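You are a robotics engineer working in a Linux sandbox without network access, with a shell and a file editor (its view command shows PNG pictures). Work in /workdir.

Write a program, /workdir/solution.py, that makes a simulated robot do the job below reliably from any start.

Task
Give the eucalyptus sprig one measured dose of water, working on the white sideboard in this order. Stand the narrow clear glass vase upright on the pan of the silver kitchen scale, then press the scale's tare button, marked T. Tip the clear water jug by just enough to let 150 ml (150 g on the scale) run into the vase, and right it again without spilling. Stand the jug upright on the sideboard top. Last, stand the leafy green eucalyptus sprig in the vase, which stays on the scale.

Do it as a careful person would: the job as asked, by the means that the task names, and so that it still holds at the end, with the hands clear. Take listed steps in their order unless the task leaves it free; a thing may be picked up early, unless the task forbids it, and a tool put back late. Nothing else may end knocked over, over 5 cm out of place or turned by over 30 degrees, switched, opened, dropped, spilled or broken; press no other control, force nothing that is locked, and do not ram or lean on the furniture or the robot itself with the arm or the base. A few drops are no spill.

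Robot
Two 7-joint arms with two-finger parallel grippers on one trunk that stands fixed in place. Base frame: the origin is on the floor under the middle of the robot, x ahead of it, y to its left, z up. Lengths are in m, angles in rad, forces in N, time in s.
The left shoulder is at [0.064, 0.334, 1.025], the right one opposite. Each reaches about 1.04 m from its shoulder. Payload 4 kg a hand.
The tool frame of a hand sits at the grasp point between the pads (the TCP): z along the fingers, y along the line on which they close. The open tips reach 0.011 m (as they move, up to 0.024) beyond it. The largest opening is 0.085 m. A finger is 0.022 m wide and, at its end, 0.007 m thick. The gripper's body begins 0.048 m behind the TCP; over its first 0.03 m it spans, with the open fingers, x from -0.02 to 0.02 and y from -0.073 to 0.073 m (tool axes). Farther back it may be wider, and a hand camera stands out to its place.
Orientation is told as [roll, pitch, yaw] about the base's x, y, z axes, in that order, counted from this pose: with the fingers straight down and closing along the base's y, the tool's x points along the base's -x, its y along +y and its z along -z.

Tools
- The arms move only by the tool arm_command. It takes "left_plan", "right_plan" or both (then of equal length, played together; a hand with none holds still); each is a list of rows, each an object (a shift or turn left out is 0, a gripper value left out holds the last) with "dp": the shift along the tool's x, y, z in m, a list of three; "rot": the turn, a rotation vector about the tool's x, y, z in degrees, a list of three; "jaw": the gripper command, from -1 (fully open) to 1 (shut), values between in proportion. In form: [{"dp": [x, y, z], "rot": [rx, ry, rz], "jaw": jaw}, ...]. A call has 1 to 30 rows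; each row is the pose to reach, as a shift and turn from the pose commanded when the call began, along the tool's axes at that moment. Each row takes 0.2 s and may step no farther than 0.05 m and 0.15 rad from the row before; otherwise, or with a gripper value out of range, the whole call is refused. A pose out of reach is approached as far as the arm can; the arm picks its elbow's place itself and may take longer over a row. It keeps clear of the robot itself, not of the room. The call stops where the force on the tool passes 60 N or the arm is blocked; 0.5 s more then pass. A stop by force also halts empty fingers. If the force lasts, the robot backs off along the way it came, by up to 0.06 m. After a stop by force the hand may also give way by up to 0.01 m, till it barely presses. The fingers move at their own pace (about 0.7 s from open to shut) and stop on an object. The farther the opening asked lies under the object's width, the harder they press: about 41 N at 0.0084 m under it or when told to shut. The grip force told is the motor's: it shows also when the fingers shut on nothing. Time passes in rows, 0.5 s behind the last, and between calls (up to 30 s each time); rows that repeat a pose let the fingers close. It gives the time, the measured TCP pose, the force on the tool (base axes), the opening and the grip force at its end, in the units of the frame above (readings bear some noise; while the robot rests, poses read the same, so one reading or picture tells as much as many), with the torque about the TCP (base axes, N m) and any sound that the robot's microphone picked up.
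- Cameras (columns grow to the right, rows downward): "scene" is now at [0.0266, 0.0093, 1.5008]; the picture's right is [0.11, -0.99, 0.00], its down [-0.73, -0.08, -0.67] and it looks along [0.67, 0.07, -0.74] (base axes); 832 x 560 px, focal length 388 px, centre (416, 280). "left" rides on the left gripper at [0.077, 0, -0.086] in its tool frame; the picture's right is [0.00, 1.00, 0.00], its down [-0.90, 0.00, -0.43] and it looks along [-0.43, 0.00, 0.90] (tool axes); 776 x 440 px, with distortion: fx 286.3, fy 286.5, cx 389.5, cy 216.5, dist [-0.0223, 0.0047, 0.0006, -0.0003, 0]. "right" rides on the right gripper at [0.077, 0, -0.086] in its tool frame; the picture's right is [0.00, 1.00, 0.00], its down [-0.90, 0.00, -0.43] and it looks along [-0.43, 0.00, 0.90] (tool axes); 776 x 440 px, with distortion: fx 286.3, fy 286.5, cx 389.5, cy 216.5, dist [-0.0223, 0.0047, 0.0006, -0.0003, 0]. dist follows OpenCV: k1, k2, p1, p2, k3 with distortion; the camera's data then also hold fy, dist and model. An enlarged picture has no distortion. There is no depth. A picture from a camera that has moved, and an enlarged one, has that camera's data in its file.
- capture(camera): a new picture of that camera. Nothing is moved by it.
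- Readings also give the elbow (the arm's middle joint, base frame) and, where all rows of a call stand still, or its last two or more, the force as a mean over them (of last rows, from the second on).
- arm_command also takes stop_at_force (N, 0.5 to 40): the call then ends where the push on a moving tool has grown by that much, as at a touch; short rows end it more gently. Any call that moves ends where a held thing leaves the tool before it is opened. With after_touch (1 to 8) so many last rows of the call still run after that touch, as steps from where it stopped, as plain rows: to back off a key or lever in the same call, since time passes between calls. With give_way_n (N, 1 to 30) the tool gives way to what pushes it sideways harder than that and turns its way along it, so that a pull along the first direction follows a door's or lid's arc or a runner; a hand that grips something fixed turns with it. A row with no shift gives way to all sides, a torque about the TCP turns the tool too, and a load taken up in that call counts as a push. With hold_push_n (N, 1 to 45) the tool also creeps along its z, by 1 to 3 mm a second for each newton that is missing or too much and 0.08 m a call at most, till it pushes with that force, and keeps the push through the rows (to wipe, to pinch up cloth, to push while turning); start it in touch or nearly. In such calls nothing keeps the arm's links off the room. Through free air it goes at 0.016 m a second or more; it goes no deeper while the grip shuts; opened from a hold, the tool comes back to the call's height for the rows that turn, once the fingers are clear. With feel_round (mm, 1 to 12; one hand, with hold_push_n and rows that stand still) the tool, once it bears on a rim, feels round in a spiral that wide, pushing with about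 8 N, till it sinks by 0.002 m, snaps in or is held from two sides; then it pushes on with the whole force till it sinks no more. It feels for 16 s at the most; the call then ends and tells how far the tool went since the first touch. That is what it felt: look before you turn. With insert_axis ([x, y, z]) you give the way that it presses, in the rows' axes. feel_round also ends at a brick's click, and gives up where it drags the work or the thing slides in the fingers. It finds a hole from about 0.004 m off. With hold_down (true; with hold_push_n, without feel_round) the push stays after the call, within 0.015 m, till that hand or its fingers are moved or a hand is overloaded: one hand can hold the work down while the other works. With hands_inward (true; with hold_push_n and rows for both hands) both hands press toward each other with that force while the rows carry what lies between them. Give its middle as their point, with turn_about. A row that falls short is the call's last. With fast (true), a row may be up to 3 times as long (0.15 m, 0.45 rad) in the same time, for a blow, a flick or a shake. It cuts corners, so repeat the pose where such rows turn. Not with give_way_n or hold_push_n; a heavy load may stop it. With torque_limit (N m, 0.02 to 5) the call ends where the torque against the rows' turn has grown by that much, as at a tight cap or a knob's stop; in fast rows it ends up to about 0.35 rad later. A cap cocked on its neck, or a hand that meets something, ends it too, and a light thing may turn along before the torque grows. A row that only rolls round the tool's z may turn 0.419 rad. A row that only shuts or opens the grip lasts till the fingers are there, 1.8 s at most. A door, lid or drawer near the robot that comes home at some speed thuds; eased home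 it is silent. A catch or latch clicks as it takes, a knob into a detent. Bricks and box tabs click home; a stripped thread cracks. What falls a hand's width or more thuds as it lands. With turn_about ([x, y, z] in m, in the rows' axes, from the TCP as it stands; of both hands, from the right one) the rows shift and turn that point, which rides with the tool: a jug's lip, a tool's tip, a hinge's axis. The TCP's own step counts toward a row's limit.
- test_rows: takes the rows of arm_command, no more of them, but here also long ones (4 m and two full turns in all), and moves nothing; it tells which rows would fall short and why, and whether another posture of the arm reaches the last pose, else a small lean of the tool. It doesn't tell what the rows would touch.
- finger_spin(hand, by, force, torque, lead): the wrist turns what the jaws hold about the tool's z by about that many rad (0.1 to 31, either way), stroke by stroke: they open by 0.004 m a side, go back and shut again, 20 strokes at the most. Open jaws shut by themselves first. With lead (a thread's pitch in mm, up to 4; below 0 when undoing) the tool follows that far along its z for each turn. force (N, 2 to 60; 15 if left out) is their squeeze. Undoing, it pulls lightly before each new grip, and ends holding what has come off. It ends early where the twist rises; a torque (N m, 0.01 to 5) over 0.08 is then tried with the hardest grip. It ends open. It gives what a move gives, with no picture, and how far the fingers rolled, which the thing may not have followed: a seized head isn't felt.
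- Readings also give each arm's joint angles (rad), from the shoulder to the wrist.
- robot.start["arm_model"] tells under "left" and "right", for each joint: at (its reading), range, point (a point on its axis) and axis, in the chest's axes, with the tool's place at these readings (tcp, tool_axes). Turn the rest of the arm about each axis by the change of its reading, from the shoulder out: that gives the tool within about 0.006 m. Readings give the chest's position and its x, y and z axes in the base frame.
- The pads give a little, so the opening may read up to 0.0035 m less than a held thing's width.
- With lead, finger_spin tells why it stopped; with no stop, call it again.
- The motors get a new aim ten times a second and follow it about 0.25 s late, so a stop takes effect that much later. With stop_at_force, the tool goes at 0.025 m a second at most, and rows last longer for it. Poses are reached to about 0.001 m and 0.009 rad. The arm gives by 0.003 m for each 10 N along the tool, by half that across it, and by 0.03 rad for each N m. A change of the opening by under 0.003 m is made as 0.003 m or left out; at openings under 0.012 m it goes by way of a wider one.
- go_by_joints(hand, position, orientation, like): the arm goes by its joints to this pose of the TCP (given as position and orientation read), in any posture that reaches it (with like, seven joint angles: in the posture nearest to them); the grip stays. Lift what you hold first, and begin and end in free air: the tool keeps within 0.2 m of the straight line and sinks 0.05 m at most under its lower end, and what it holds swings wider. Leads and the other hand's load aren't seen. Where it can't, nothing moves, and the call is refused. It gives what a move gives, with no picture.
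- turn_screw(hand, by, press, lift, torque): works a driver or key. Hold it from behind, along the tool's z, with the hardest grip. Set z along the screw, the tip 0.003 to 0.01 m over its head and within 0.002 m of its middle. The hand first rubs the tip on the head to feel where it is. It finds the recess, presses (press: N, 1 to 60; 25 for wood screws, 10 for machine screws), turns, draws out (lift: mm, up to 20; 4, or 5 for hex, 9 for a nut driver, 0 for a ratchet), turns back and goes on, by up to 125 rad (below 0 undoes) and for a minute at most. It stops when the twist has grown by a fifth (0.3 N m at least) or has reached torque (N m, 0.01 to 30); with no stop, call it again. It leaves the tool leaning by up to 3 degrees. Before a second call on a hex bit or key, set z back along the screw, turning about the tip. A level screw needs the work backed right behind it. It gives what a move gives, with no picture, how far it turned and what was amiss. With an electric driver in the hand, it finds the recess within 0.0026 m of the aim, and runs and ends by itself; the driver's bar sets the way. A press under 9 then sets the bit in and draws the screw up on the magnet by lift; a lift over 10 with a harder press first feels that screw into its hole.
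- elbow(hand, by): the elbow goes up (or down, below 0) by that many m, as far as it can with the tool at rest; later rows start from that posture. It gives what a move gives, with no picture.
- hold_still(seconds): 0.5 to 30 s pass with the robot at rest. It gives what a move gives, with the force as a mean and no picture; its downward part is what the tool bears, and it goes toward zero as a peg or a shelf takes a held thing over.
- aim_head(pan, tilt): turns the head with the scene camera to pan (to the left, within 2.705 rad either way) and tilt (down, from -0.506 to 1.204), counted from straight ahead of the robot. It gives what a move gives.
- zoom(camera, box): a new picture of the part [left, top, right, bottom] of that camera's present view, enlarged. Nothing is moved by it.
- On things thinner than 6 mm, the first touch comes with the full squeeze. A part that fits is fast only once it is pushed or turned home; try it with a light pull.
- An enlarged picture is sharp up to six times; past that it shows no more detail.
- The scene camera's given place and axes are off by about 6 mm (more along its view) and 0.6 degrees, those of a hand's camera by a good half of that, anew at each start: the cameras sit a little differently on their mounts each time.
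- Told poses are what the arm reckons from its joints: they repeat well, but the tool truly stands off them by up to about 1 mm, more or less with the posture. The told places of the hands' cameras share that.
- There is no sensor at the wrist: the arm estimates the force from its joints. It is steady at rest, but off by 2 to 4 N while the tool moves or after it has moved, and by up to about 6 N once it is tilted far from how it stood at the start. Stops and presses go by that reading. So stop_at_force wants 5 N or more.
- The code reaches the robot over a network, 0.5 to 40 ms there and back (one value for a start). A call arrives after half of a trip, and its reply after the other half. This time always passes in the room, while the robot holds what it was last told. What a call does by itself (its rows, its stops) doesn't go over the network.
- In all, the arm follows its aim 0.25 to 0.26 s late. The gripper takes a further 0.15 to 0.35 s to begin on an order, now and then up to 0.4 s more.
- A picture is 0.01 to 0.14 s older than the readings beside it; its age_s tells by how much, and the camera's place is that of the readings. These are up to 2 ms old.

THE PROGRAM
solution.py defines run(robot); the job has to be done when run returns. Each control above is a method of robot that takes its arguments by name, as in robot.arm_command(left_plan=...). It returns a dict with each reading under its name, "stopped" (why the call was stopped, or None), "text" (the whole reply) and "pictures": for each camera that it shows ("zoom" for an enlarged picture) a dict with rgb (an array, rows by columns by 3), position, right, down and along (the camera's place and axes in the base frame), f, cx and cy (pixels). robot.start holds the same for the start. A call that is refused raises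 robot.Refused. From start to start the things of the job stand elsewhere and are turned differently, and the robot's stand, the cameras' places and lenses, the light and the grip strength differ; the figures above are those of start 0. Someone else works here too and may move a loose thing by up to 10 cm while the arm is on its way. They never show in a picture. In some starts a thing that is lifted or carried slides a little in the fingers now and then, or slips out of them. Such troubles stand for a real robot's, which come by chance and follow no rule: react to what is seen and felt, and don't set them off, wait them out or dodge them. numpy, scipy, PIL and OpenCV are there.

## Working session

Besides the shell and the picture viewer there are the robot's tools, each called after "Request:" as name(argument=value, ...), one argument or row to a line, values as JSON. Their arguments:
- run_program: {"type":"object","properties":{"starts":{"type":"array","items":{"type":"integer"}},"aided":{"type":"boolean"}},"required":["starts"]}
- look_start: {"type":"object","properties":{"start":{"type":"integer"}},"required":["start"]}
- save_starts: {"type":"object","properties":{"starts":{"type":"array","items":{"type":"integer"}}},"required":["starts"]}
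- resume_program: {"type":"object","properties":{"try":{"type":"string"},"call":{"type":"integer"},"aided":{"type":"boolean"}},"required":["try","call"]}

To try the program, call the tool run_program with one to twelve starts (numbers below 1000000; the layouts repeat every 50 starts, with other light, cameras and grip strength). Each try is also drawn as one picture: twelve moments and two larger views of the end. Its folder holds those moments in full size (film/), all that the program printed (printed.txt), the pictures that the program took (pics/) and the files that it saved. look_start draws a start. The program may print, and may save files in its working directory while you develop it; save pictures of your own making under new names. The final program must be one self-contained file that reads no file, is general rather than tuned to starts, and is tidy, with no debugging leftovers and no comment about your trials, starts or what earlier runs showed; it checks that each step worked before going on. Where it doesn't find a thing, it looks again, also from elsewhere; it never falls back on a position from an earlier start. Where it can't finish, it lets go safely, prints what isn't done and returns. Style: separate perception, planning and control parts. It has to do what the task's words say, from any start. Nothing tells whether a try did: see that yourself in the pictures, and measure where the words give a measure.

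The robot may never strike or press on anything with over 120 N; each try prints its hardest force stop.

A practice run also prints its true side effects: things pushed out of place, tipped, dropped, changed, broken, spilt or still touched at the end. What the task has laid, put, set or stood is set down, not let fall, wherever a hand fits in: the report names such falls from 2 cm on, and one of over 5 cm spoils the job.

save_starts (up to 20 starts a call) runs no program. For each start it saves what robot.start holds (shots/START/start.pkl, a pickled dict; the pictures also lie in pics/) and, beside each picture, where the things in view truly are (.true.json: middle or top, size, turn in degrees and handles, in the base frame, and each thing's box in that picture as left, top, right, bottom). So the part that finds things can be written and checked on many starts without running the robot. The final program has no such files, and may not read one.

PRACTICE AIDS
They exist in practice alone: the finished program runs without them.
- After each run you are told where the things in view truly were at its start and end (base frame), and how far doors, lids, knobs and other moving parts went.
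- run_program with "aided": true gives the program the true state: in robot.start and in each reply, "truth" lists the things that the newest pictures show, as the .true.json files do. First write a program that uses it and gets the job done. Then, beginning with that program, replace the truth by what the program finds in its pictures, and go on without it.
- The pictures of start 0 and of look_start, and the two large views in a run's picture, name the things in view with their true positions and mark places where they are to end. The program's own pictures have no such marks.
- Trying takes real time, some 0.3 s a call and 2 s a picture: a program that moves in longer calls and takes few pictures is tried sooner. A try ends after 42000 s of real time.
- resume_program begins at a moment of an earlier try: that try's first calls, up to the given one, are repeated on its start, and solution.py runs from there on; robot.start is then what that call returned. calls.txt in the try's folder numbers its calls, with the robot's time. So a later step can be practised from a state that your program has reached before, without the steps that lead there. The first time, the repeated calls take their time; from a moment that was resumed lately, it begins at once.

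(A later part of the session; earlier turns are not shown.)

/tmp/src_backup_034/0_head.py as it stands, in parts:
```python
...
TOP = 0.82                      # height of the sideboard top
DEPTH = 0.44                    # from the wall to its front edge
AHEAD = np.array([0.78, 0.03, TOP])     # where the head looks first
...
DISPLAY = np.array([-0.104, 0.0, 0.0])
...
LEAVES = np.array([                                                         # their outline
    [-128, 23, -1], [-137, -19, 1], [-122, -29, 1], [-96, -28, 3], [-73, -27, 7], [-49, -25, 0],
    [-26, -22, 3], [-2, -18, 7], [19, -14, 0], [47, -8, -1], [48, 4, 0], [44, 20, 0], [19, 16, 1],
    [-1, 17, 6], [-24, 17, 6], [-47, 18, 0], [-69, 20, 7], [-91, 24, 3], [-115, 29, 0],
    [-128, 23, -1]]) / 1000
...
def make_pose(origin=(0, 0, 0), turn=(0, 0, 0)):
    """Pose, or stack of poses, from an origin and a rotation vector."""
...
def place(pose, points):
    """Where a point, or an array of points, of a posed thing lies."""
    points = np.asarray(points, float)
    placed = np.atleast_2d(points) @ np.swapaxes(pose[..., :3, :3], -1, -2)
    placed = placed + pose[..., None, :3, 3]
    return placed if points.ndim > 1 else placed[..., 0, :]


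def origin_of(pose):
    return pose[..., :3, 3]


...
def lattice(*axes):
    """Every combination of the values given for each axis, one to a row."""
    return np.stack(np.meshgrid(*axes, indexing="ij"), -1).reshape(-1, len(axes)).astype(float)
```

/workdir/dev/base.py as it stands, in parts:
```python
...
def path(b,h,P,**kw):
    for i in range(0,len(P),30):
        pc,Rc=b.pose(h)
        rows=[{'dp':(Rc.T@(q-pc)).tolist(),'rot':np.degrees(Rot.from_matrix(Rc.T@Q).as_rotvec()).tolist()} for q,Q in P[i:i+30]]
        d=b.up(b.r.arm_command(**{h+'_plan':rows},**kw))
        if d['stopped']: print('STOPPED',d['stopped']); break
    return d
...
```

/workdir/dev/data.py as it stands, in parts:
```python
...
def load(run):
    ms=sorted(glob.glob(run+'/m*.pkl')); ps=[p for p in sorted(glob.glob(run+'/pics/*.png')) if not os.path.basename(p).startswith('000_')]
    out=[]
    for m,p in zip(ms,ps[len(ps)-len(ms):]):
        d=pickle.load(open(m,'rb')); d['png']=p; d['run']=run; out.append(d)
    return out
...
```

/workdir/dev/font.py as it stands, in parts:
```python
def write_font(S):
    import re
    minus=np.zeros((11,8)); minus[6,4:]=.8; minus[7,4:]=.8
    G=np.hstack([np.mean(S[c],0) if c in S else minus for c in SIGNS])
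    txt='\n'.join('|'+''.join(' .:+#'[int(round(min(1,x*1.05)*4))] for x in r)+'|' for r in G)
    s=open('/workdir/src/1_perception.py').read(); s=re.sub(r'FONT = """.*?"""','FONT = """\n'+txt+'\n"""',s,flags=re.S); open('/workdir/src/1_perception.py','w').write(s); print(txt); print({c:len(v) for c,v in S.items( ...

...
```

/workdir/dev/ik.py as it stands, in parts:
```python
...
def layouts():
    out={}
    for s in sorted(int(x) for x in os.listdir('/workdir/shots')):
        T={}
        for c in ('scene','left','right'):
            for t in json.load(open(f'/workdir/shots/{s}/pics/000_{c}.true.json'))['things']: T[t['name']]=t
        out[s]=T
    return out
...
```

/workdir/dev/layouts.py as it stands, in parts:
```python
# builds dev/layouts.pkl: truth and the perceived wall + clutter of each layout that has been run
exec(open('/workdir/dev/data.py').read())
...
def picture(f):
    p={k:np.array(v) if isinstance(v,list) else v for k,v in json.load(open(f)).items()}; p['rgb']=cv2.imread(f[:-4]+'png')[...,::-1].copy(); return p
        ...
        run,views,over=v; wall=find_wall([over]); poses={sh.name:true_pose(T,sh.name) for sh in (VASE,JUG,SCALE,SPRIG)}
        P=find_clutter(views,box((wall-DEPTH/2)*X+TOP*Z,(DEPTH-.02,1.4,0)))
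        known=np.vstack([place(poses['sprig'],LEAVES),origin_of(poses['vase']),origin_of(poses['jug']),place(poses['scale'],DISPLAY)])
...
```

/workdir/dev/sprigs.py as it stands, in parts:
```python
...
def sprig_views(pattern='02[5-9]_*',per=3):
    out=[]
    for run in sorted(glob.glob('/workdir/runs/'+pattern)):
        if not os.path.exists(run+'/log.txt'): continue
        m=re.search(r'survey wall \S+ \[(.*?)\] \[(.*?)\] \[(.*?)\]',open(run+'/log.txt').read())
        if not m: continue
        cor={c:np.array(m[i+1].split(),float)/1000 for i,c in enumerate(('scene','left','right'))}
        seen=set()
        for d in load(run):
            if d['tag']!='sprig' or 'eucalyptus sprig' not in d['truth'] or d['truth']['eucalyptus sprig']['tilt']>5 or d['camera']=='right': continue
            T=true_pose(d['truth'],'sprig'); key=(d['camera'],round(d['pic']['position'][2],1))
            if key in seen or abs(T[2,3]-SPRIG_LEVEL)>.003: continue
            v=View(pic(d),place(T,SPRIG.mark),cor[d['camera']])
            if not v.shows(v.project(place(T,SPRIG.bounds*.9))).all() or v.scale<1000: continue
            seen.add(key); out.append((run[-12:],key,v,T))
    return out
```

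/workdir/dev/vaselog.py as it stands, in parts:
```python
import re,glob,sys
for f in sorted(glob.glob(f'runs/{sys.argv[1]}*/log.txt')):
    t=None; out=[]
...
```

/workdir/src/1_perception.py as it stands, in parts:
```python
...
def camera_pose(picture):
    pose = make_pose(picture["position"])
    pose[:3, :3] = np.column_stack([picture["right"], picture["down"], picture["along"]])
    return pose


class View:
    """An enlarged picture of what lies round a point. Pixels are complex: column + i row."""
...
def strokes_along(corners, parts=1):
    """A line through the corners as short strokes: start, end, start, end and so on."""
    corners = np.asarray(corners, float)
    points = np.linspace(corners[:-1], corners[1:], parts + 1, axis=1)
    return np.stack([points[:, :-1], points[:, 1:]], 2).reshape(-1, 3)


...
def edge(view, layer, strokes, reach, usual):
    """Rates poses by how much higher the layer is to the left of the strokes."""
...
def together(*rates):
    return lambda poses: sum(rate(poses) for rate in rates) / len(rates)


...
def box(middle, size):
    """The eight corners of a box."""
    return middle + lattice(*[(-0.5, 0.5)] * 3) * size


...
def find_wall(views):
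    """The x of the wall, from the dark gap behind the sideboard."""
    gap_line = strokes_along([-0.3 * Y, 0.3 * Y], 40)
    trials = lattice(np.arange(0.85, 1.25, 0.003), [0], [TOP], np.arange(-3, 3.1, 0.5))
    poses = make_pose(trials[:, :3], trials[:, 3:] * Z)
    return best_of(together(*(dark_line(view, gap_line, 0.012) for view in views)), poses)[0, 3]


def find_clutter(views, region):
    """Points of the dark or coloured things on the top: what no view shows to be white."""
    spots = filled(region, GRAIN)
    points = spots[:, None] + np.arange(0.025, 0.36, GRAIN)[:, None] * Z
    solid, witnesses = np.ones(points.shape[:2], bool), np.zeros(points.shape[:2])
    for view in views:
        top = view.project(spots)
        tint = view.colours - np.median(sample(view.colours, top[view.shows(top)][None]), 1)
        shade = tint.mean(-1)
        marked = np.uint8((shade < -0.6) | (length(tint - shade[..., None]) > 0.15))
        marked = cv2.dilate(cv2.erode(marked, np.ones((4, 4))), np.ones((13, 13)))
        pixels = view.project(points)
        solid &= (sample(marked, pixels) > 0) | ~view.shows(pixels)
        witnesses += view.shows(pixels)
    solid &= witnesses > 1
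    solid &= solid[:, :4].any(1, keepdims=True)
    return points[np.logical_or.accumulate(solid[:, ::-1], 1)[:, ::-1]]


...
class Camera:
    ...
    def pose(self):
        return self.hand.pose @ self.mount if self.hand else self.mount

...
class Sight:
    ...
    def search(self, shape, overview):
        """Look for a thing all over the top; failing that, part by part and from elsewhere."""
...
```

View /workdir/dev/v/w.png

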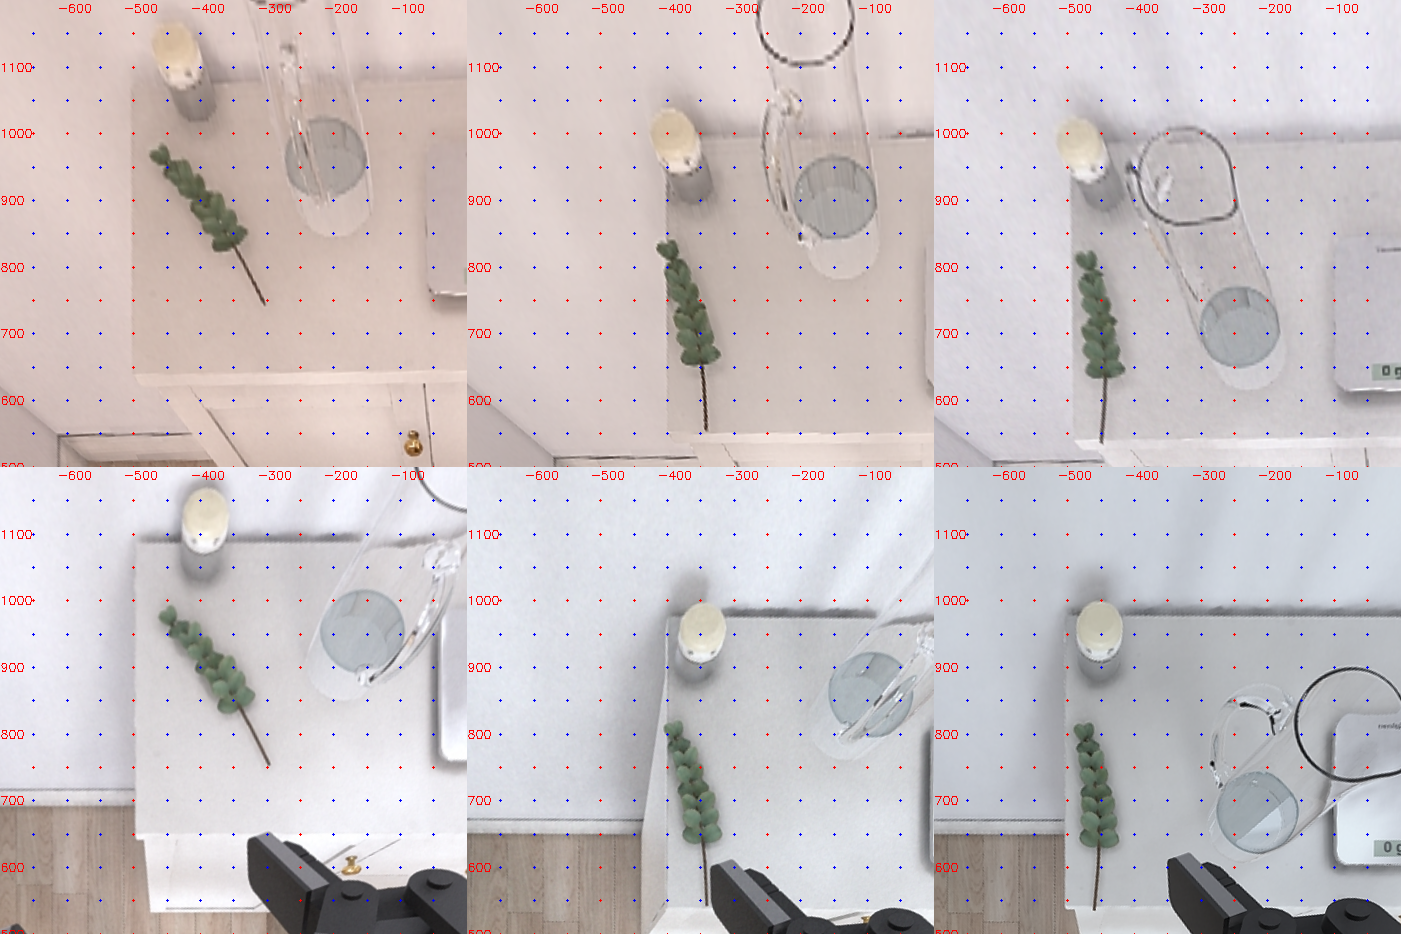

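```bash
cd /workdir && cat >> dev/layouts.py <<'E'
def all_views():
    for run in sorted(glob.glob('/workdir/runs/0[23]*_start*')):
        fs=sorted(glob.glob(run+'/pics/*_zoom.json'))[:7]; ps=[picture(f) for f in fs]
        wide=[i for i,p in enumerate(ps) if p['f']<420 and abs(p['cx']-p['rgb'].shape[1]/2)<12 and abs(p['cy']-p['rgb'].shape[0]/2)<12]
        if len(wide)==3 and ps[wide[0]]['rgb'].shape[0]==560: yield run,int(run.split('start')[-1])%50,[View(ps[i],place(camera_pose(ps[i]),Z)) for i in wide],View(ps[wide[-1]+1],AHEAD)
E
cat > dev/t_side.py <<'E'
__name__='x'; exec(open('/workdir/dev/layouts.py').read())
import collections
LY=pickle.load(open('dev/layouts.pkl','rb')); E=collections.defaultdict(list)
for run,s,views,over in all_views():
    if s not in LY or not LY[s]['sb']: continue
    wall=LY[s]['wall']; true=LY[s]['sb'][1]+.65; lo=place(LY[s]['poses']['sprig'],-.075*X)[1]
    line=strokes_along([(wall-DEPTH+.02,0,TOP),(wall-.02,0,TOP)],40)
    tr=lattice([0],np.arange(lo,.7,.002),[0]); poses=make_pose(tr)
    for name,vs in (('head',views[:1]),('left',views[1:2]),('both',views[:2]),('all',views),('hands',views[1:])):
        for reach,us in ((.005,.02),(.005,.01),(.008,.02)):
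            r=together(*(edge(v,v.light,line,reach,us) for v in vs))(poses); ra=sum(np.abs(edge(v,v.light,line,reach,us)(poses)) for v in vs)
            E[name,reach,us,'signed'].append(tr[r.argmax(),1]-true); E[name,reach,us,'abs'].append(tr[ra.argmax(),1]-true)
for k,e in E.items(): e=np.array(e)*1000; print(k,len(e),np.percentile(e,[0,5,50,95,100]).round(),(abs(e)>20).sum())
E
python3 dev/t_side.py
```

```text
('head', 0.005, 0.02, 'signed') 47 [-56. -17.   0.  17.  20.] 3
('head', 0.005, 0.02, 'abs') 47 [-56. -17.   0.  17.  20.] 3
('head', 0.005, 0.01, 'signed') 47 [-19. -16.  -0.  17.  20.] 1
('head', 0.005, 0.01, 'abs') 47 [-19. -16.  -0.  17.  20.] 1
('head', 0.008, 0.02, 'signed') 47 [-43. -41.   0.  16.  20.] 7
('head', 0.008, 0.02, 'abs') 47 [-43. -41.   0.  16.  20.] 7
('left', 0.005, 0.02, 'signed') 47 [-102.  -61.   23.   82.  258.] 36
('left', 0.005, 0.02, 'abs') 47 [-70.  -6.   1. 153. 258.] 16
('left', 0.005, 0.01, 'signed') 47 [-70. -54.  23.  81. 258.] 36
('left', 0.005, 0.01, 'abs') 47 [-70.  -5.   5. 197. 258.] 16
('left', 0.008, 0.02, 'signed') 47 [-102.  -63.   24.   82.  232.] 46
('left', 0.008, 0.02, 'abs') 47 [-68.  -5.   3. 197. 232.] 20
('both', 0.005, 0.02, 'signed') 47 [-141.  -98.    6.   38.   53.] 18
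('both', 0.005, 0.02, 'abs') 47 [-99. -55.  -0.  19.  48.] 6
('both', 0.005, 0.01, 'signed') 47 [-111.  -87.    7.   47.   61.] 17
('both', 0.005, 0.01, 'abs') 47 [-99. -55.  -0.  19.  48.] 6
('both', 0.008, 0.02, 'signed') 47 [-99. -64.  17.  52.  59.] 25
('both', 0.008, 0.02, 'abs') 47 [-99. -54.  -2.  20.  52.] 12
('all', 0.005, 0.02, 'signed') 47 [-111.  -87.   11.   50.   65.] 20
('all', 0.005, 0.02, 'abs') 47 [-99. -56.  -0.  19.  52.] 7
('all', 0.005, 0.01, 'signed') 47 [-99. -65.  11.  50.  65.] 19
('all', 0.005, 0.01, 'abs') 47 [-99. -55.  -0.  19.  52.] 6
('all', 0.008, 0.02, 'signed') 47 [-99. -66.  17.  54.  67.] 29
('all', 0.008, 0.02, 'abs') 47 [-99. -54.  -1.  21.  52.] 12
('hands', 0.005, 0.02, 'signed') 47 [-102.  -64.   21.   71.   86.] 34
('hands', 0.005, 0.02, 'abs') 47 [-70.  -5.   2.  66.  84.] 13
('hands', 0.005, 0.01, 'signed') 47 [-70. -35.  23.  72.  92.] 39
('hands', 0.005, 0.01, 'abs') 47 [-70.  -5.   4.  66.  84.] 16
('hands', 0.008, 0.02, 'signed') 47 [-68. -56.  25.  73.  88.] 46
('hands', 0.008, 0.02, 'abs') 47 [-68.  -5.   3.  67.  82.] 18
```

```bash
cd /workdir && cat > dev/t_side.py <<'E'
__name__='x'; exec(open('/workdir/dev/layouts.py').read())
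import collections,re,inspect
LY=pickle.load(open('dev/layouts.pkl','rb')); E=collections.defaultdict(list)
src=open('src/1_perception.py').read(); src=src[src.index('def find_clutter'):src.index('# =====',src.index('def find_clutter'))]
F={}
for sh,ti in ((-.6,.15),(-.6,.08),(-.25,.08),(-.25,.1),(-.18,.07)):
    g=dict(globals()); exec(src.replace('-0.6',str(sh)).replace('0.15',str(ti)),g); F[sh,ti]=g['find_clutter']
for run,s,views,over in all_views():
    if s not in LY or not LY[s]['sb'] or not os.path.exists(run+'/log.txt'): continue
    m=re.search(r'survey wall \S+ \[(.*?)\] \[(.*?)\] \[(.*?)\]',open(run+'/log.txt').read())
    if not m: continue
    sb=LY[s]['sb']; E['wall0'].append(find_wall([over])-sb[0]-.222)
    for v,c in zip([*views,over],[*m.groups(),m.group(1)]): v.pose=v.pose@make_pose(np.array(c.split(),float)/1000)
    E['wall over'].append(find_wall([over])-sb[0]-.222); wall=find_wall(views); E['wall views'].append(wall-sb[0]-.222); E['wall hands'].append(find_wall(views[1:])-sb[0]-.222)
    poses=LY[s]['poses']; lo=place(poses['sprig'],-.075*X)[1]
    line=strokes_along([(wall-DEPTH+.02,0,TOP),(wall-.02,0,TOP)],40); tr=lattice([0],np.arange(lo,.7,.002),[0]); v=views[0]
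    r=edge(v,v.light,line,.005,.01)(make_pose(tr)); E['side'].append(tr[r.argmax(),1]-sb[1]-.65); E['side r'].append(r.max())
    known=np.vstack([place(poses['sprig'],LEAVES),origin_of(poses['vase']),origin_of(poses['jug']),place(poses['scale'],DISPLAY)])
    for k,f in F.items():
        P=f(views,box((wall-DEPTH/2)*X+TOP*Z,(DEPTH-.02,1.4,0))); P=P[KDTree(known[:,:2]).query(P[:,:2])[0]>.075]
        t=(P[:,1]>sb[1]+.45)&(P[:,1]<sb[1]+.67)&(P[:,0]>sb[0]+.08)
        E[k,'timer'].append(t.sum()/1000); E[k,'timer h'].append(P[t,2].max()-TOP if t.any() else 0); E[k,'phantom'].append(((P[:,1]>sb[1]+.12)&~t).sum()/1000); E[k,'right'].append((P[:,1]<sb[1]+.12).sum()/1000)
for k,e in E.items(): e=np.array(e)*1000; print(k,len(e),np.percentile(e,[0,10,50,90,100]).round())
E
python3 dev/t_side.py
```

```text
wall0 37 [-18. -11.  11.  24.  38.]
wall over 37 [-12.  -7.   6.  11.  23.]
wall views 37 [-1.  1.  2.  5. 14.]
wall hands 37 [-1. -0.  2.  5. 14.]
side 37 [-8. -1.  2. 10. 14.]
side r 37 [680. 749. 842. 891. 895.]
((-0.6, 0.15), 'timer') 37 [0. 0. 0. 0. 0.]
((-0.6, 0.15), 'timer h') 37 [0. 0. 0. 0. 0.]
((-0.6, 0.15), 'phantom') 37 [0. 0. 0. 0. 0.]
((-0.6, 0.15), 'right') 37 [23189. 23817. 29331. 33135. 34513.]
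((-0.6, 0.08), 'timer') 37 [  0.  10. 253. 314. 368.]
((-0.6, 0.08), 'timer h') 37 [  0.  51.  95. 105. 105.]
((-0.6, 0.08), 'phantom') 37 [ 0.  0.  0. 10. 70.]
((-0.6, 0.08), 'right') 37 [23609. 24642. 29889. 34456. 38603.]
((-0.25, 0.08), 'timer') 37 [  0. 102. 378. 553. 579.]
((-0.25, 0.08), 'timer h') 37 [  0.  61. 105. 125. 125.]
((-0.25, 0.08), 'phantom') 37 [  0.   0.  45. 219. 260.]
((-0.25, 0.08), 'right') 37 [24688. 25981. 31055. 36087. 40003.]
((-0.25, 0.1), 'timer') 37 [  0.   0.  42. 146. 235.]
((-0.25, 0.1), 'timer h') 37 [  0.   0.  55.  75. 125.]
((-0.25, 0.1), 'phantom') 37 [  0.   0.  28. 104. 140.]
((-0.25, 0.1), 'right') 37 [24645. 25848. 30988. 35856. 36461.]
((-0.18, 0.07), 'timer') 37 [208. 348. 516. 694. 705.]
((-0.18, 0.07), 'timer h') 37 [ 75.  95. 115. 125. 135.]
((-0.18, 0.07), 'phantom') 37 [  0.   0.  77. 285. 349.]
((-0.18, 0.07), 'right') 37 [25991. 26960. 32211. 36996. 41529.]
```

```bash
cd /workdir && wc -l src/*.py && cat src/0_head.py && cat src/2_arm.py
```

```text
  182 src/0_head.py
  545 src/1_perception.py
  222 src/2_arm.py
  229 src/3_plans.py
  129 src/4_hand.py
  394 src/5_job.py
 1701 total
"""Give a eucalyptus sprig one measured dose of water.

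The right hand stands the vase on the scale, presses the tare button and then holds
its camera where it sees the display, the vase and the jug's lip. The left hand turns
the jug's handle to where it can be held, pours by the display, stands the jug down
and stands the sprig in the vase.

Parts: the things, geometry, perception, planning, control, the job.
Poses are 4 x 4 matrices in the base frame; lengths are in m, angles in degrees
(joint angles in rad).
"""
import contextlib
import itertools
import warnings
from dataclasses import dataclass, replace

import cv2
import numpy as np
from scipy.spatial import KDTree
from scipy.spatial.transform import Rotation

# ======================================================================================
# The things
# ======================================================================================

DOSE = 150                      # g of water
TOP = 0.82                      # height of the sideboard top
DEPTH = 0.44                    # from the wall to its front edge
AHEAD = np.array([0.78, 0.03, TOP])     # where the head looks first
NEAREST_THING = 0.56            # x that the hands stay short of till the top has been seen

# Vase: origin under the middle of its foot.
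VASE_HEIGHT = 0.16
VASE_RIM = 0.0417               # radius of the middle of the rim
VASE_BORE = 0.033               # inner radius at its bottom
VASE_FLOOR = 0.013              # thickness of its bottom
VASE_HOLD = 0.085               # height at which the fingers take it

# Scale: origin in the middle of the pan, x away from the display.
PAN = TOP + 0.018
BUTTON = np.array([-0.104, -0.055, 0.003])
BUTTON_RADIUS = 0.009
DISPLAY = np.array([-0.104, 0.0, 0.0])
DISPLAY_SIZE = np.array([0.024, 0.06, 0.0])
SCALE_MIDDLE = np.array([-0.018, 0.0, 0.0])
SCALE_SIZE = np.array([0.22, 0.17, 0.0])

# Jug: origin under the middle of its foot, x toward the handle.
JUG_HEIGHT = 0.21
JUG_RIM = 0.0485
JUG_BELLY = 0.06
JUG_FOOT = 0.05
JUG_WEIGHT = 15.0               # N, well filled
JUG_CENTRE = np.array([0.01, 0.0, 0.085])
LIP = np.array([-0.0615, 0.0, JUG_HEIGHT])
SPOUT_SPREAD = 24.0             # the angle round the rim over which the spout fades out
HANDLE = np.array([0.105, 0.0, 0.134])
GRAMS_PER_DEGREE = 23.0         # water that one more degree of tilt lets out

# Sprig, as it lies: x toward the tip, origin under the pair of leaves that the fingers take.
# Both leaves of that pair stand high off the top, so that they sit deep between the pads.
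SPRIG_LEVEL = TOP + 0.007
SPRIG_GRAMS = 8
LEAF_HEIGHT = 0.014
LEAF_SPACING = 0.024
STEM = np.array([[-223, 19, -3], [-161, 6, -3], [-136, 2, -3]]) / 1000     # its bare part
LEAVES = np.array([                                                         # their outline
    [-128, 23, -1], [-137, -19, 1], [-122, -29, 1], [-96, -28, 3], [-73, -27, 7], [-49, -25, 0],
    [-26, -22, 3], [-2, -18, 7], [19, -14, 0], [47, -8, -1], [48, 4, 0], [44, 20, 0], [19, 16, 1],
    [-1, 17, 6], [-24, 17, 6], [-47, 18, 0], [-69, 20, 7], [-91, 24, 3], [-115, 29, 0],
    [-128, 23, -1]]) / 1000


class Trouble(Exception):
    """A step did not work out."""


# ======================================================================================
# Geometry
# ======================================================================================

X, Y, Z = np.eye(3)
inverse = np.linalg.inv


def make_pose(origin=(0, 0, 0), turn=(0, 0, 0)):
    """Pose, or stack of poses, from an origin and a rotation vector."""
    origin, turn = np.broadcast_arrays(np.asarray(origin, float), np.asarray(turn, float))
    pose = np.zeros(origin.shape[:-1] + (4, 4))
    rotation = Rotation.from_rotvec(np.radians(turn).reshape(-1, 3)).as_matrix()
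    pose[..., :3, :3] = rotation.reshape(origin.shape + (3,))
    pose[..., :3, 3] = origin
    pose[..., 3, 3] = 1
    return pose


def turn_about(point, turn):
    """The motion that turns about a point."""
    return make_pose(point, turn) @ make_pose(-np.asarray(point))


def moved(pose, shift):
    """The pose, shifted along the base's axes."""
    return make_pose(shift) @ pose


def backed(tool, distance):
    """The tool pose, drawn back along its fingers."""
    return tool @ make_pose(-distance * Z)


def tool_pose(point, heading, pitch):
    """Fingers at a point, with a heading and a downward pitch; the camera is on top."""
    return (make_pose(point, heading * Z) @ make_pose(turn=(90 + pitch) * Y)
            @ make_pose(turn=180 * Z))


def place(pose, points):
    """Where a point, or an array of points, of a posed thing lies."""
    points = np.asarray(points, float)
    placed = np.atleast_2d(points) @ np.swapaxes(pose[..., :3, :3], -1, -2)
    placed = placed + pose[..., None, :3, 3]
    return placed if points.ndim > 1 else placed[..., 0, :]


def origin_of(pose):
    return pose[..., :3, 3]


def turn_of(pose):
    return np.degrees(Rotation.from_matrix(pose[..., :3, :3]).as_rotvec())


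def heading_of(vector):
    return np.degrees(np.arctan2(vector[1], vector[0]))


def yaw_of(pose):
    return wrapped(heading_of(pose[:3, 1]) - 90)


def tilt_of(pose):
    return np.degrees(np.arccos(np.clip(pose[2, 2], -1, 1)))


def toward(heading):
    """Level unit vector, or vectors, of a heading."""
    angle = np.radians(heading)
    return np.stack([np.cos(angle), np.sin(angle), 0 * angle], -1)


def wrapped(angle):
    return (angle + 180) % 360 - 180


def length(vector):
    return np.linalg.norm(vector, axis=-1)


def gap(first, second):
    """Distance and angle between two poses."""
    change = inverse(first) @ second
    return length(origin_of(change)), length(turn_of(change))


def near(first, second, distance, angle):
    apart, turned = gap(first, second)
    return apart < distance and turned < angle


def blend(first, second, shares):
    """Poses at these shares of the straight way between two poses."""
    shares = np.asarray(shares, float)[:, None]
    turns = make_pose(turn=shares * turn_of(inverse(first) @ second))
    return moved(first @ turns, shares * (origin_of(second) - origin_of(first)))


def lattice(*axes):
    """Every combination of the values given for each axis, one to a row."""
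    return np.stack(np.meshgrid(*axes, indexing="ij"), -1).reshape(-1, len(axes)).astype(float)


# ======================================================================================
# Planning: the arm
# ======================================================================================

REST = np.array([-0.35, -0.3, 0.0, 1.9, 0.0, 0.7, 0.0])    # clear of the head camera's view
LOOKOUT = np.array([0.25, *REST[1:]])                      # the same, swung inward
SHOULDER_STRENGTH = 34.0        # N m; under more, the arm sinks
WRIST_BACK = 0.31               # from the TCP to the wrist joint
WRIST_REACH = (0.265, 0.727)    # from the shoulder
WIDE = 0.085                    # the largest opening
POURING_GRIP = tool_pose(HANDLE, -90, 0)    # in the jug's frame


def hand_balls(opening):
    """Balls (x, y, z, radius) in the tool frame that cover fingers, camera and wrist."""
    half = opening / 2
    side = [(0, half + 0.004, 0.005, 0.012), (0, half + 0.012, -0.025, 0.016),
            (0, 0.036 + 0.4 * half, -0.06, 0.022), (0.055, 0.025, -0.15, 0.025)]
    middle = [(0, 0, -0.105, 0.043), (0.085, 0, -0.105, 0.03), (0, 0, -0.16, 0.047),
              (0, 0, -0.23, 0.047), (0, 0, -WRIST_BACK, 0.065)]
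    return np.array(side + [(x, -y, z, r) for x, y, z, r in side] + middle)


@dataclass
class Space:
    """What the arm has to keep off."""
    wall: float
    posts: list = ()            # x, y, radius and height of each
    balls: list = ()            # x, y, z and radius of each
    clutter: KDTree = None
    top: float = TOP

    def gaps(self, points, radii):
        """The gaps between each set of balls and the top, the wall and each thing in the way."""
        distances = [points[..., 2] - self.top, self.wall - points[..., 0]]
        for x, y, radius, height in self.posts:
            beside = length(points[..., :2] - (x, y)) - radius
            above = points[..., 2] - height
            corner = np.hypot(np.maximum(beside, 0), np.maximum(above, 0))
            distances.append(corner + np.minimum(np.maximum(beside, above), 0))
        distances += [length(points - ball[:3]) - ball[3] for ball in self.balls]
        gaps = [distance - radii for distance in distances]
        if self.clutter is not None:    # its map errs on the large side, so it counts less
            distance = self.clutter.query(points, distance_upper_bound=0.14)[0]
            gaps.append((distance - radii) / 2 + 0.024)
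        return np.stack(gaps, -1).min(-2)

    def clearance(self, points, radii):
        return self.gaps(points, radii).min(-1)

    def way(self, start, goal, balls):
        """Tool poses from start to goal; they bend toward the robot where that gives room."""
        def worth(bend):
            poses = [start, *moved(blend(start, goal, (0.15, 0.85)), -bend * X), goal]
            passed = np.vstack([blend(first, second, np.linspace(0.2, 0.8, 5))
                                for first, second in zip(poses, poses[1:])])
            room = self.clearance(place(passed, balls[:, :3]), balls[:, 3]).min()
            return min(room, 0.04) - 0.1 * bend, poses[1:]
        return max(map(worth, np.arange(0, 0.09, 0.02)), key=lambda pair: pair[0])[1]


@dataclass
class Plan:
    """Tool poses to pass, by name and in order, and the posture in which to begin."""
    poses: dict
    cost: float = 0.0
    loaded: tuple = ()          # names of the poses in which the hand bears the jug
    posture: np.ndarray = None

    def __getitem__(self, name):
        return self.poses[name]

    def following(self, motion):
        return replace(self, poses={name: motion @ pose for name, pose in self.poses.items()})


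class Arm:
    """Kinematics of one arm; every method works on a stack of postures."""

    def __init__(self, start, side):
        model = start["arm_model"][side]
        chest = make_pose(start["chest position"])
        chest[:3, :3] = np.transpose(start["chest axes"])
        self.at = np.array(model["at"])
        self.low, self.high = np.transpose(model["range"])
        self.points = place(chest, model["point"])
        self.axes = np.array(model["axis"]) @ chest[:3, :3].T
        self.axes /= length(self.axes)[:, None]
        tool = make_pose(model["tcp"])
        tool[:3, :3] = np.transpose(model["tool_axes"])
        self.tool = make_pose(origin_of(chest @ tool), turn_of(chest @ tool))
        self.shoulder = self.points[1]
        self.seeds = np.array([
            [0.3 * swing, 0.7, swing, 1.5, twist, bend, roll] for swing, twist, bend, roll
            in itertools.product(np.linspace(-1.5, 1.5, 9), (-1.6, 0, 1.6), (-1, 1), (-1.5, 1.5))])

    def forward(self, postures):
        """Tool poses, and a point on and the direction of each joint's axis."""
        frame, points, axes = np.tile(np.eye(4), (len(postures), 1, 1)), [], []
        for point, axis, angle in zip(self.points, self.axes, (postures - self.at).T):
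            points.append(place(frame, point))
            axes.append(frame[:, :3, :3] @ axis)
            frame = frame @ turn_about(point, np.degrees(angle)[:, None] * axis)
        return frame @ self.tool, np.stack(points, 1), np.stack(axes, 1)

    def solve(self, postures, targets, rounds):
        """Take postures to the target poses by the least joint motion; tell which arrive."""
        for _ in range(rounds):
            tools, points, axes = self.forward(postures)
            error = np.hstack([origin_of(targets) - origin_of(tools),
                               0.3 * np.radians(turn_of(targets @ inverse(tools)))])
            effect = np.dstack([np.cross(axes, origin_of(tools)[:, None] - points), 0.3 * axes])
            damped = effect.transpose(0, 2, 1) @ effect + 2e-4 * np.eye(6)
            step = (effect @ np.linalg.solve(damped, error[..., None]))[..., 0]
            postures = postures + step / np.maximum(1, np.abs(step).max(1)[:, None] / 0.4)
        return postures, length(error) < 0.003

    def shoulder_torque(self, postures):
        """Gravity's torque on the shoulder while the hand holds the jug for pouring."""
        tools, points, axes = self.forward(postures)
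        shoulder, elbow, wrist = points[:, 1], points[:, 3], points[:, 5]
        load = place(inverse(POURING_GRIP), JUG_CENTRE)
        moment = (19.4 * (elbow - shoulder) + 29.3 * (wrist - shoulder) + 3.15 * tools[:, :3, 2]
                  + JUG_WEIGHT * (place(tools, load) - shoulder))
        return np.abs((np.cross(moment, Z) * axes[:, 1]).sum(1))

    def gaps(self, postures, space, balls=None):
        """The gaps of the links to the trunk and to all in the way, and of any balls given."""
        tools, points, _ = self.forward(postures)
        elbow, wrist = points[:, 3], points[:, 5]
        links = np.stack([elbow, (elbow + wrist) / 2, wrist], 1)
        gaps = [length(links[..., :2]).min(1) - 0.2, space.gaps(links, 0.07)]
        if balls is not None:
            gaps.append(space.gaps(place(tools, balls[:, :3]), balls[:, 3]))
        return np.column_stack(gaps)

    def strain(self, postures, space):
        """Cost of postures near a joint's end, near things or with a low elbow."""
        spare = np.minimum(postures - self.low, self.high - postures).min(1)
        room = self.gaps(postures, space).min(1)
        cost = (8 * np.maximum(0.3 - spare, 0) + 40 * np.maximum(0.05 - room, 0)
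                + 3 * np.maximum(postures[:, 1] - 1.3, 0))
        return np.where((spare > 0.04) & (room > 0.01), cost, np.inf)

    def choose(self, plans, now, space, balls):
        """The best of the plans that the arm can follow, with its posture; None if none."""
        ranked, things = [], replace(space, top=-np.inf)    # the plans mind the top themselves
        for plan in plans:
            poses = np.array(list(plan.poses.values()))
            reach = length(origin_of(backed(poses, WRIST_BACK)) - self.shoulder)
            room = things.clearance(place(poses, balls[:, :3]), balls[:, 3]).min()
            if WRIST_REACH[0] < reach.min() and reach.max() < WRIST_REACH[1] and room > 0:
                ranked.append(replace(plan, cost=plan.cost + 100 * max(0.03 - room, 0)))
        ranked.sort(key=lambda plan: plan.cost)
        for first in range(0, min(len(ranked), 48), 12):
            best = self._best_followed(ranked[first:first + 12], now, space)
            if best:
                return best
        return None

    def _best_followed(self, plans, now, space):
        seeds = np.vstack([self.seeds, now])
        owner = np.repeat(np.arange(len(plans)), len(seeds))
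        names = list(plans[0].poses)
        begins, arrived = self.solve(np.tile(seeds, (len(plans), 1)),
                                     np.array([plan[names[0]] for plan in plans])[owner], 25)
        begins = np.radians(wrapped(np.degrees(begins)))
        usable = np.flatnonzero(arrived & np.isfinite(self.strain(begins, space)))
        if not len(usable):
            return None
        kinds = np.column_stack([owner, np.round(begins / 0.25)])[usable]
        usable = usable[np.unique(kinds, axis=0, return_index=True)[1]]
        owner, begins = owner[usable], begins[usable]
        postures, strain, torque = begins, self.strain(begins, space), np.zeros(len(begins))
        for before, name in zip(names, names[1:]):
            way = np.array([blend(plan[before], plan[name], (0.25, 0.5, 0.75, 1))
                            for plan in plans])
            for targets in way[owner].transpose(1, 0, 2, 3):
                postures, arrived = self.solve(postures, targets, 4)
                strain = np.maximum(strain, np.where(arrived, self.strain(postures, space), np.inf))
            if name in plans[0].loaded:
                torque = np.maximum(torque, self.shoulder_torque(postures))
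        cost = (np.array([plan.cost for plan in plans])[owner] + strain
                + 0.15 * np.abs(begins - now).sum(1) + 0.1 * np.abs(postures - begins).sum(1)
                + 0.6 * np.maximum(torque - (SHOULDER_STRENGTH - 4), 0))
        cost[torque > SHOULDER_STRENGTH] = np.inf
        best = np.argmin(cost)
        if not np.isfinite(cost[best]):
            return None
        return replace(plans[owner[best]], posture=begins[best], cost=cost[best])

    def route(self, start, goal, space, balls):
        """Postures that lead from start to goal through free air, in short swings."""
        chance = np.random.default_rng(0)
        vias = start + chance.uniform(size=(300, 7)) * (goal - start)
        vias[:, :4] += chance.uniform(size=(300, 1)) * (REST[:4] - vias[:, :4])
        vias = np.clip(vias + chance.normal(0, 0.2, vias.shape), self.low + 0.1, self.high - 0.1)
        vias = vias[np.argsort(length(vias - start) + length(vias - goal))]
        ways = [np.array([start, goal]), *(np.array([start, via, goal]) for via in vias)]
        for (room, growth), way in itertools.product(((0.05, 0.06), (0.03, 0)), ways):
            if self._is_free(way, space, balls, room, growth):
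                return [stage for ends in zip(way, way[1:]) for stage in self._swings(*ends)]
        raise Trouble("there is no free way for the arm")

    def _is_free(self, way, space, balls, room, growth):
        """Whether each gap is this roomy, or grows by so much a rad from a tighter end."""
        postures = np.linspace(way[:-1], way[1:], 30, axis=1).reshape(-1, 7)
        gaps = self.gaps(postures, space, balls)
        from_ends = np.abs(postures[:, None] - postures[[0, -1]]).max(-1, keepdims=True)
        wanted = (gaps[[0, -1]] - 0.006 + growth * from_ends).min(1)
        return np.all(gaps >= np.minimum(wanted, room))

    def _swings(self, start, goal):
        """Split a swing till the tool keeps close to a straight line in each part."""
        way = origin_of(self.forward(np.linspace(start, goal, 12))[0])
        bulge = length(way - np.linspace(way[0], way[-1], 12)).max()
        if bulge < 0.12 and way[:, 2].min() > min(way[0, 2], way[-1, 2]) - 0.025:
            return [goal]
        middle = (start + goal) / 2
        return self._swings(start, middle) + self._swings(middle, goal)
```

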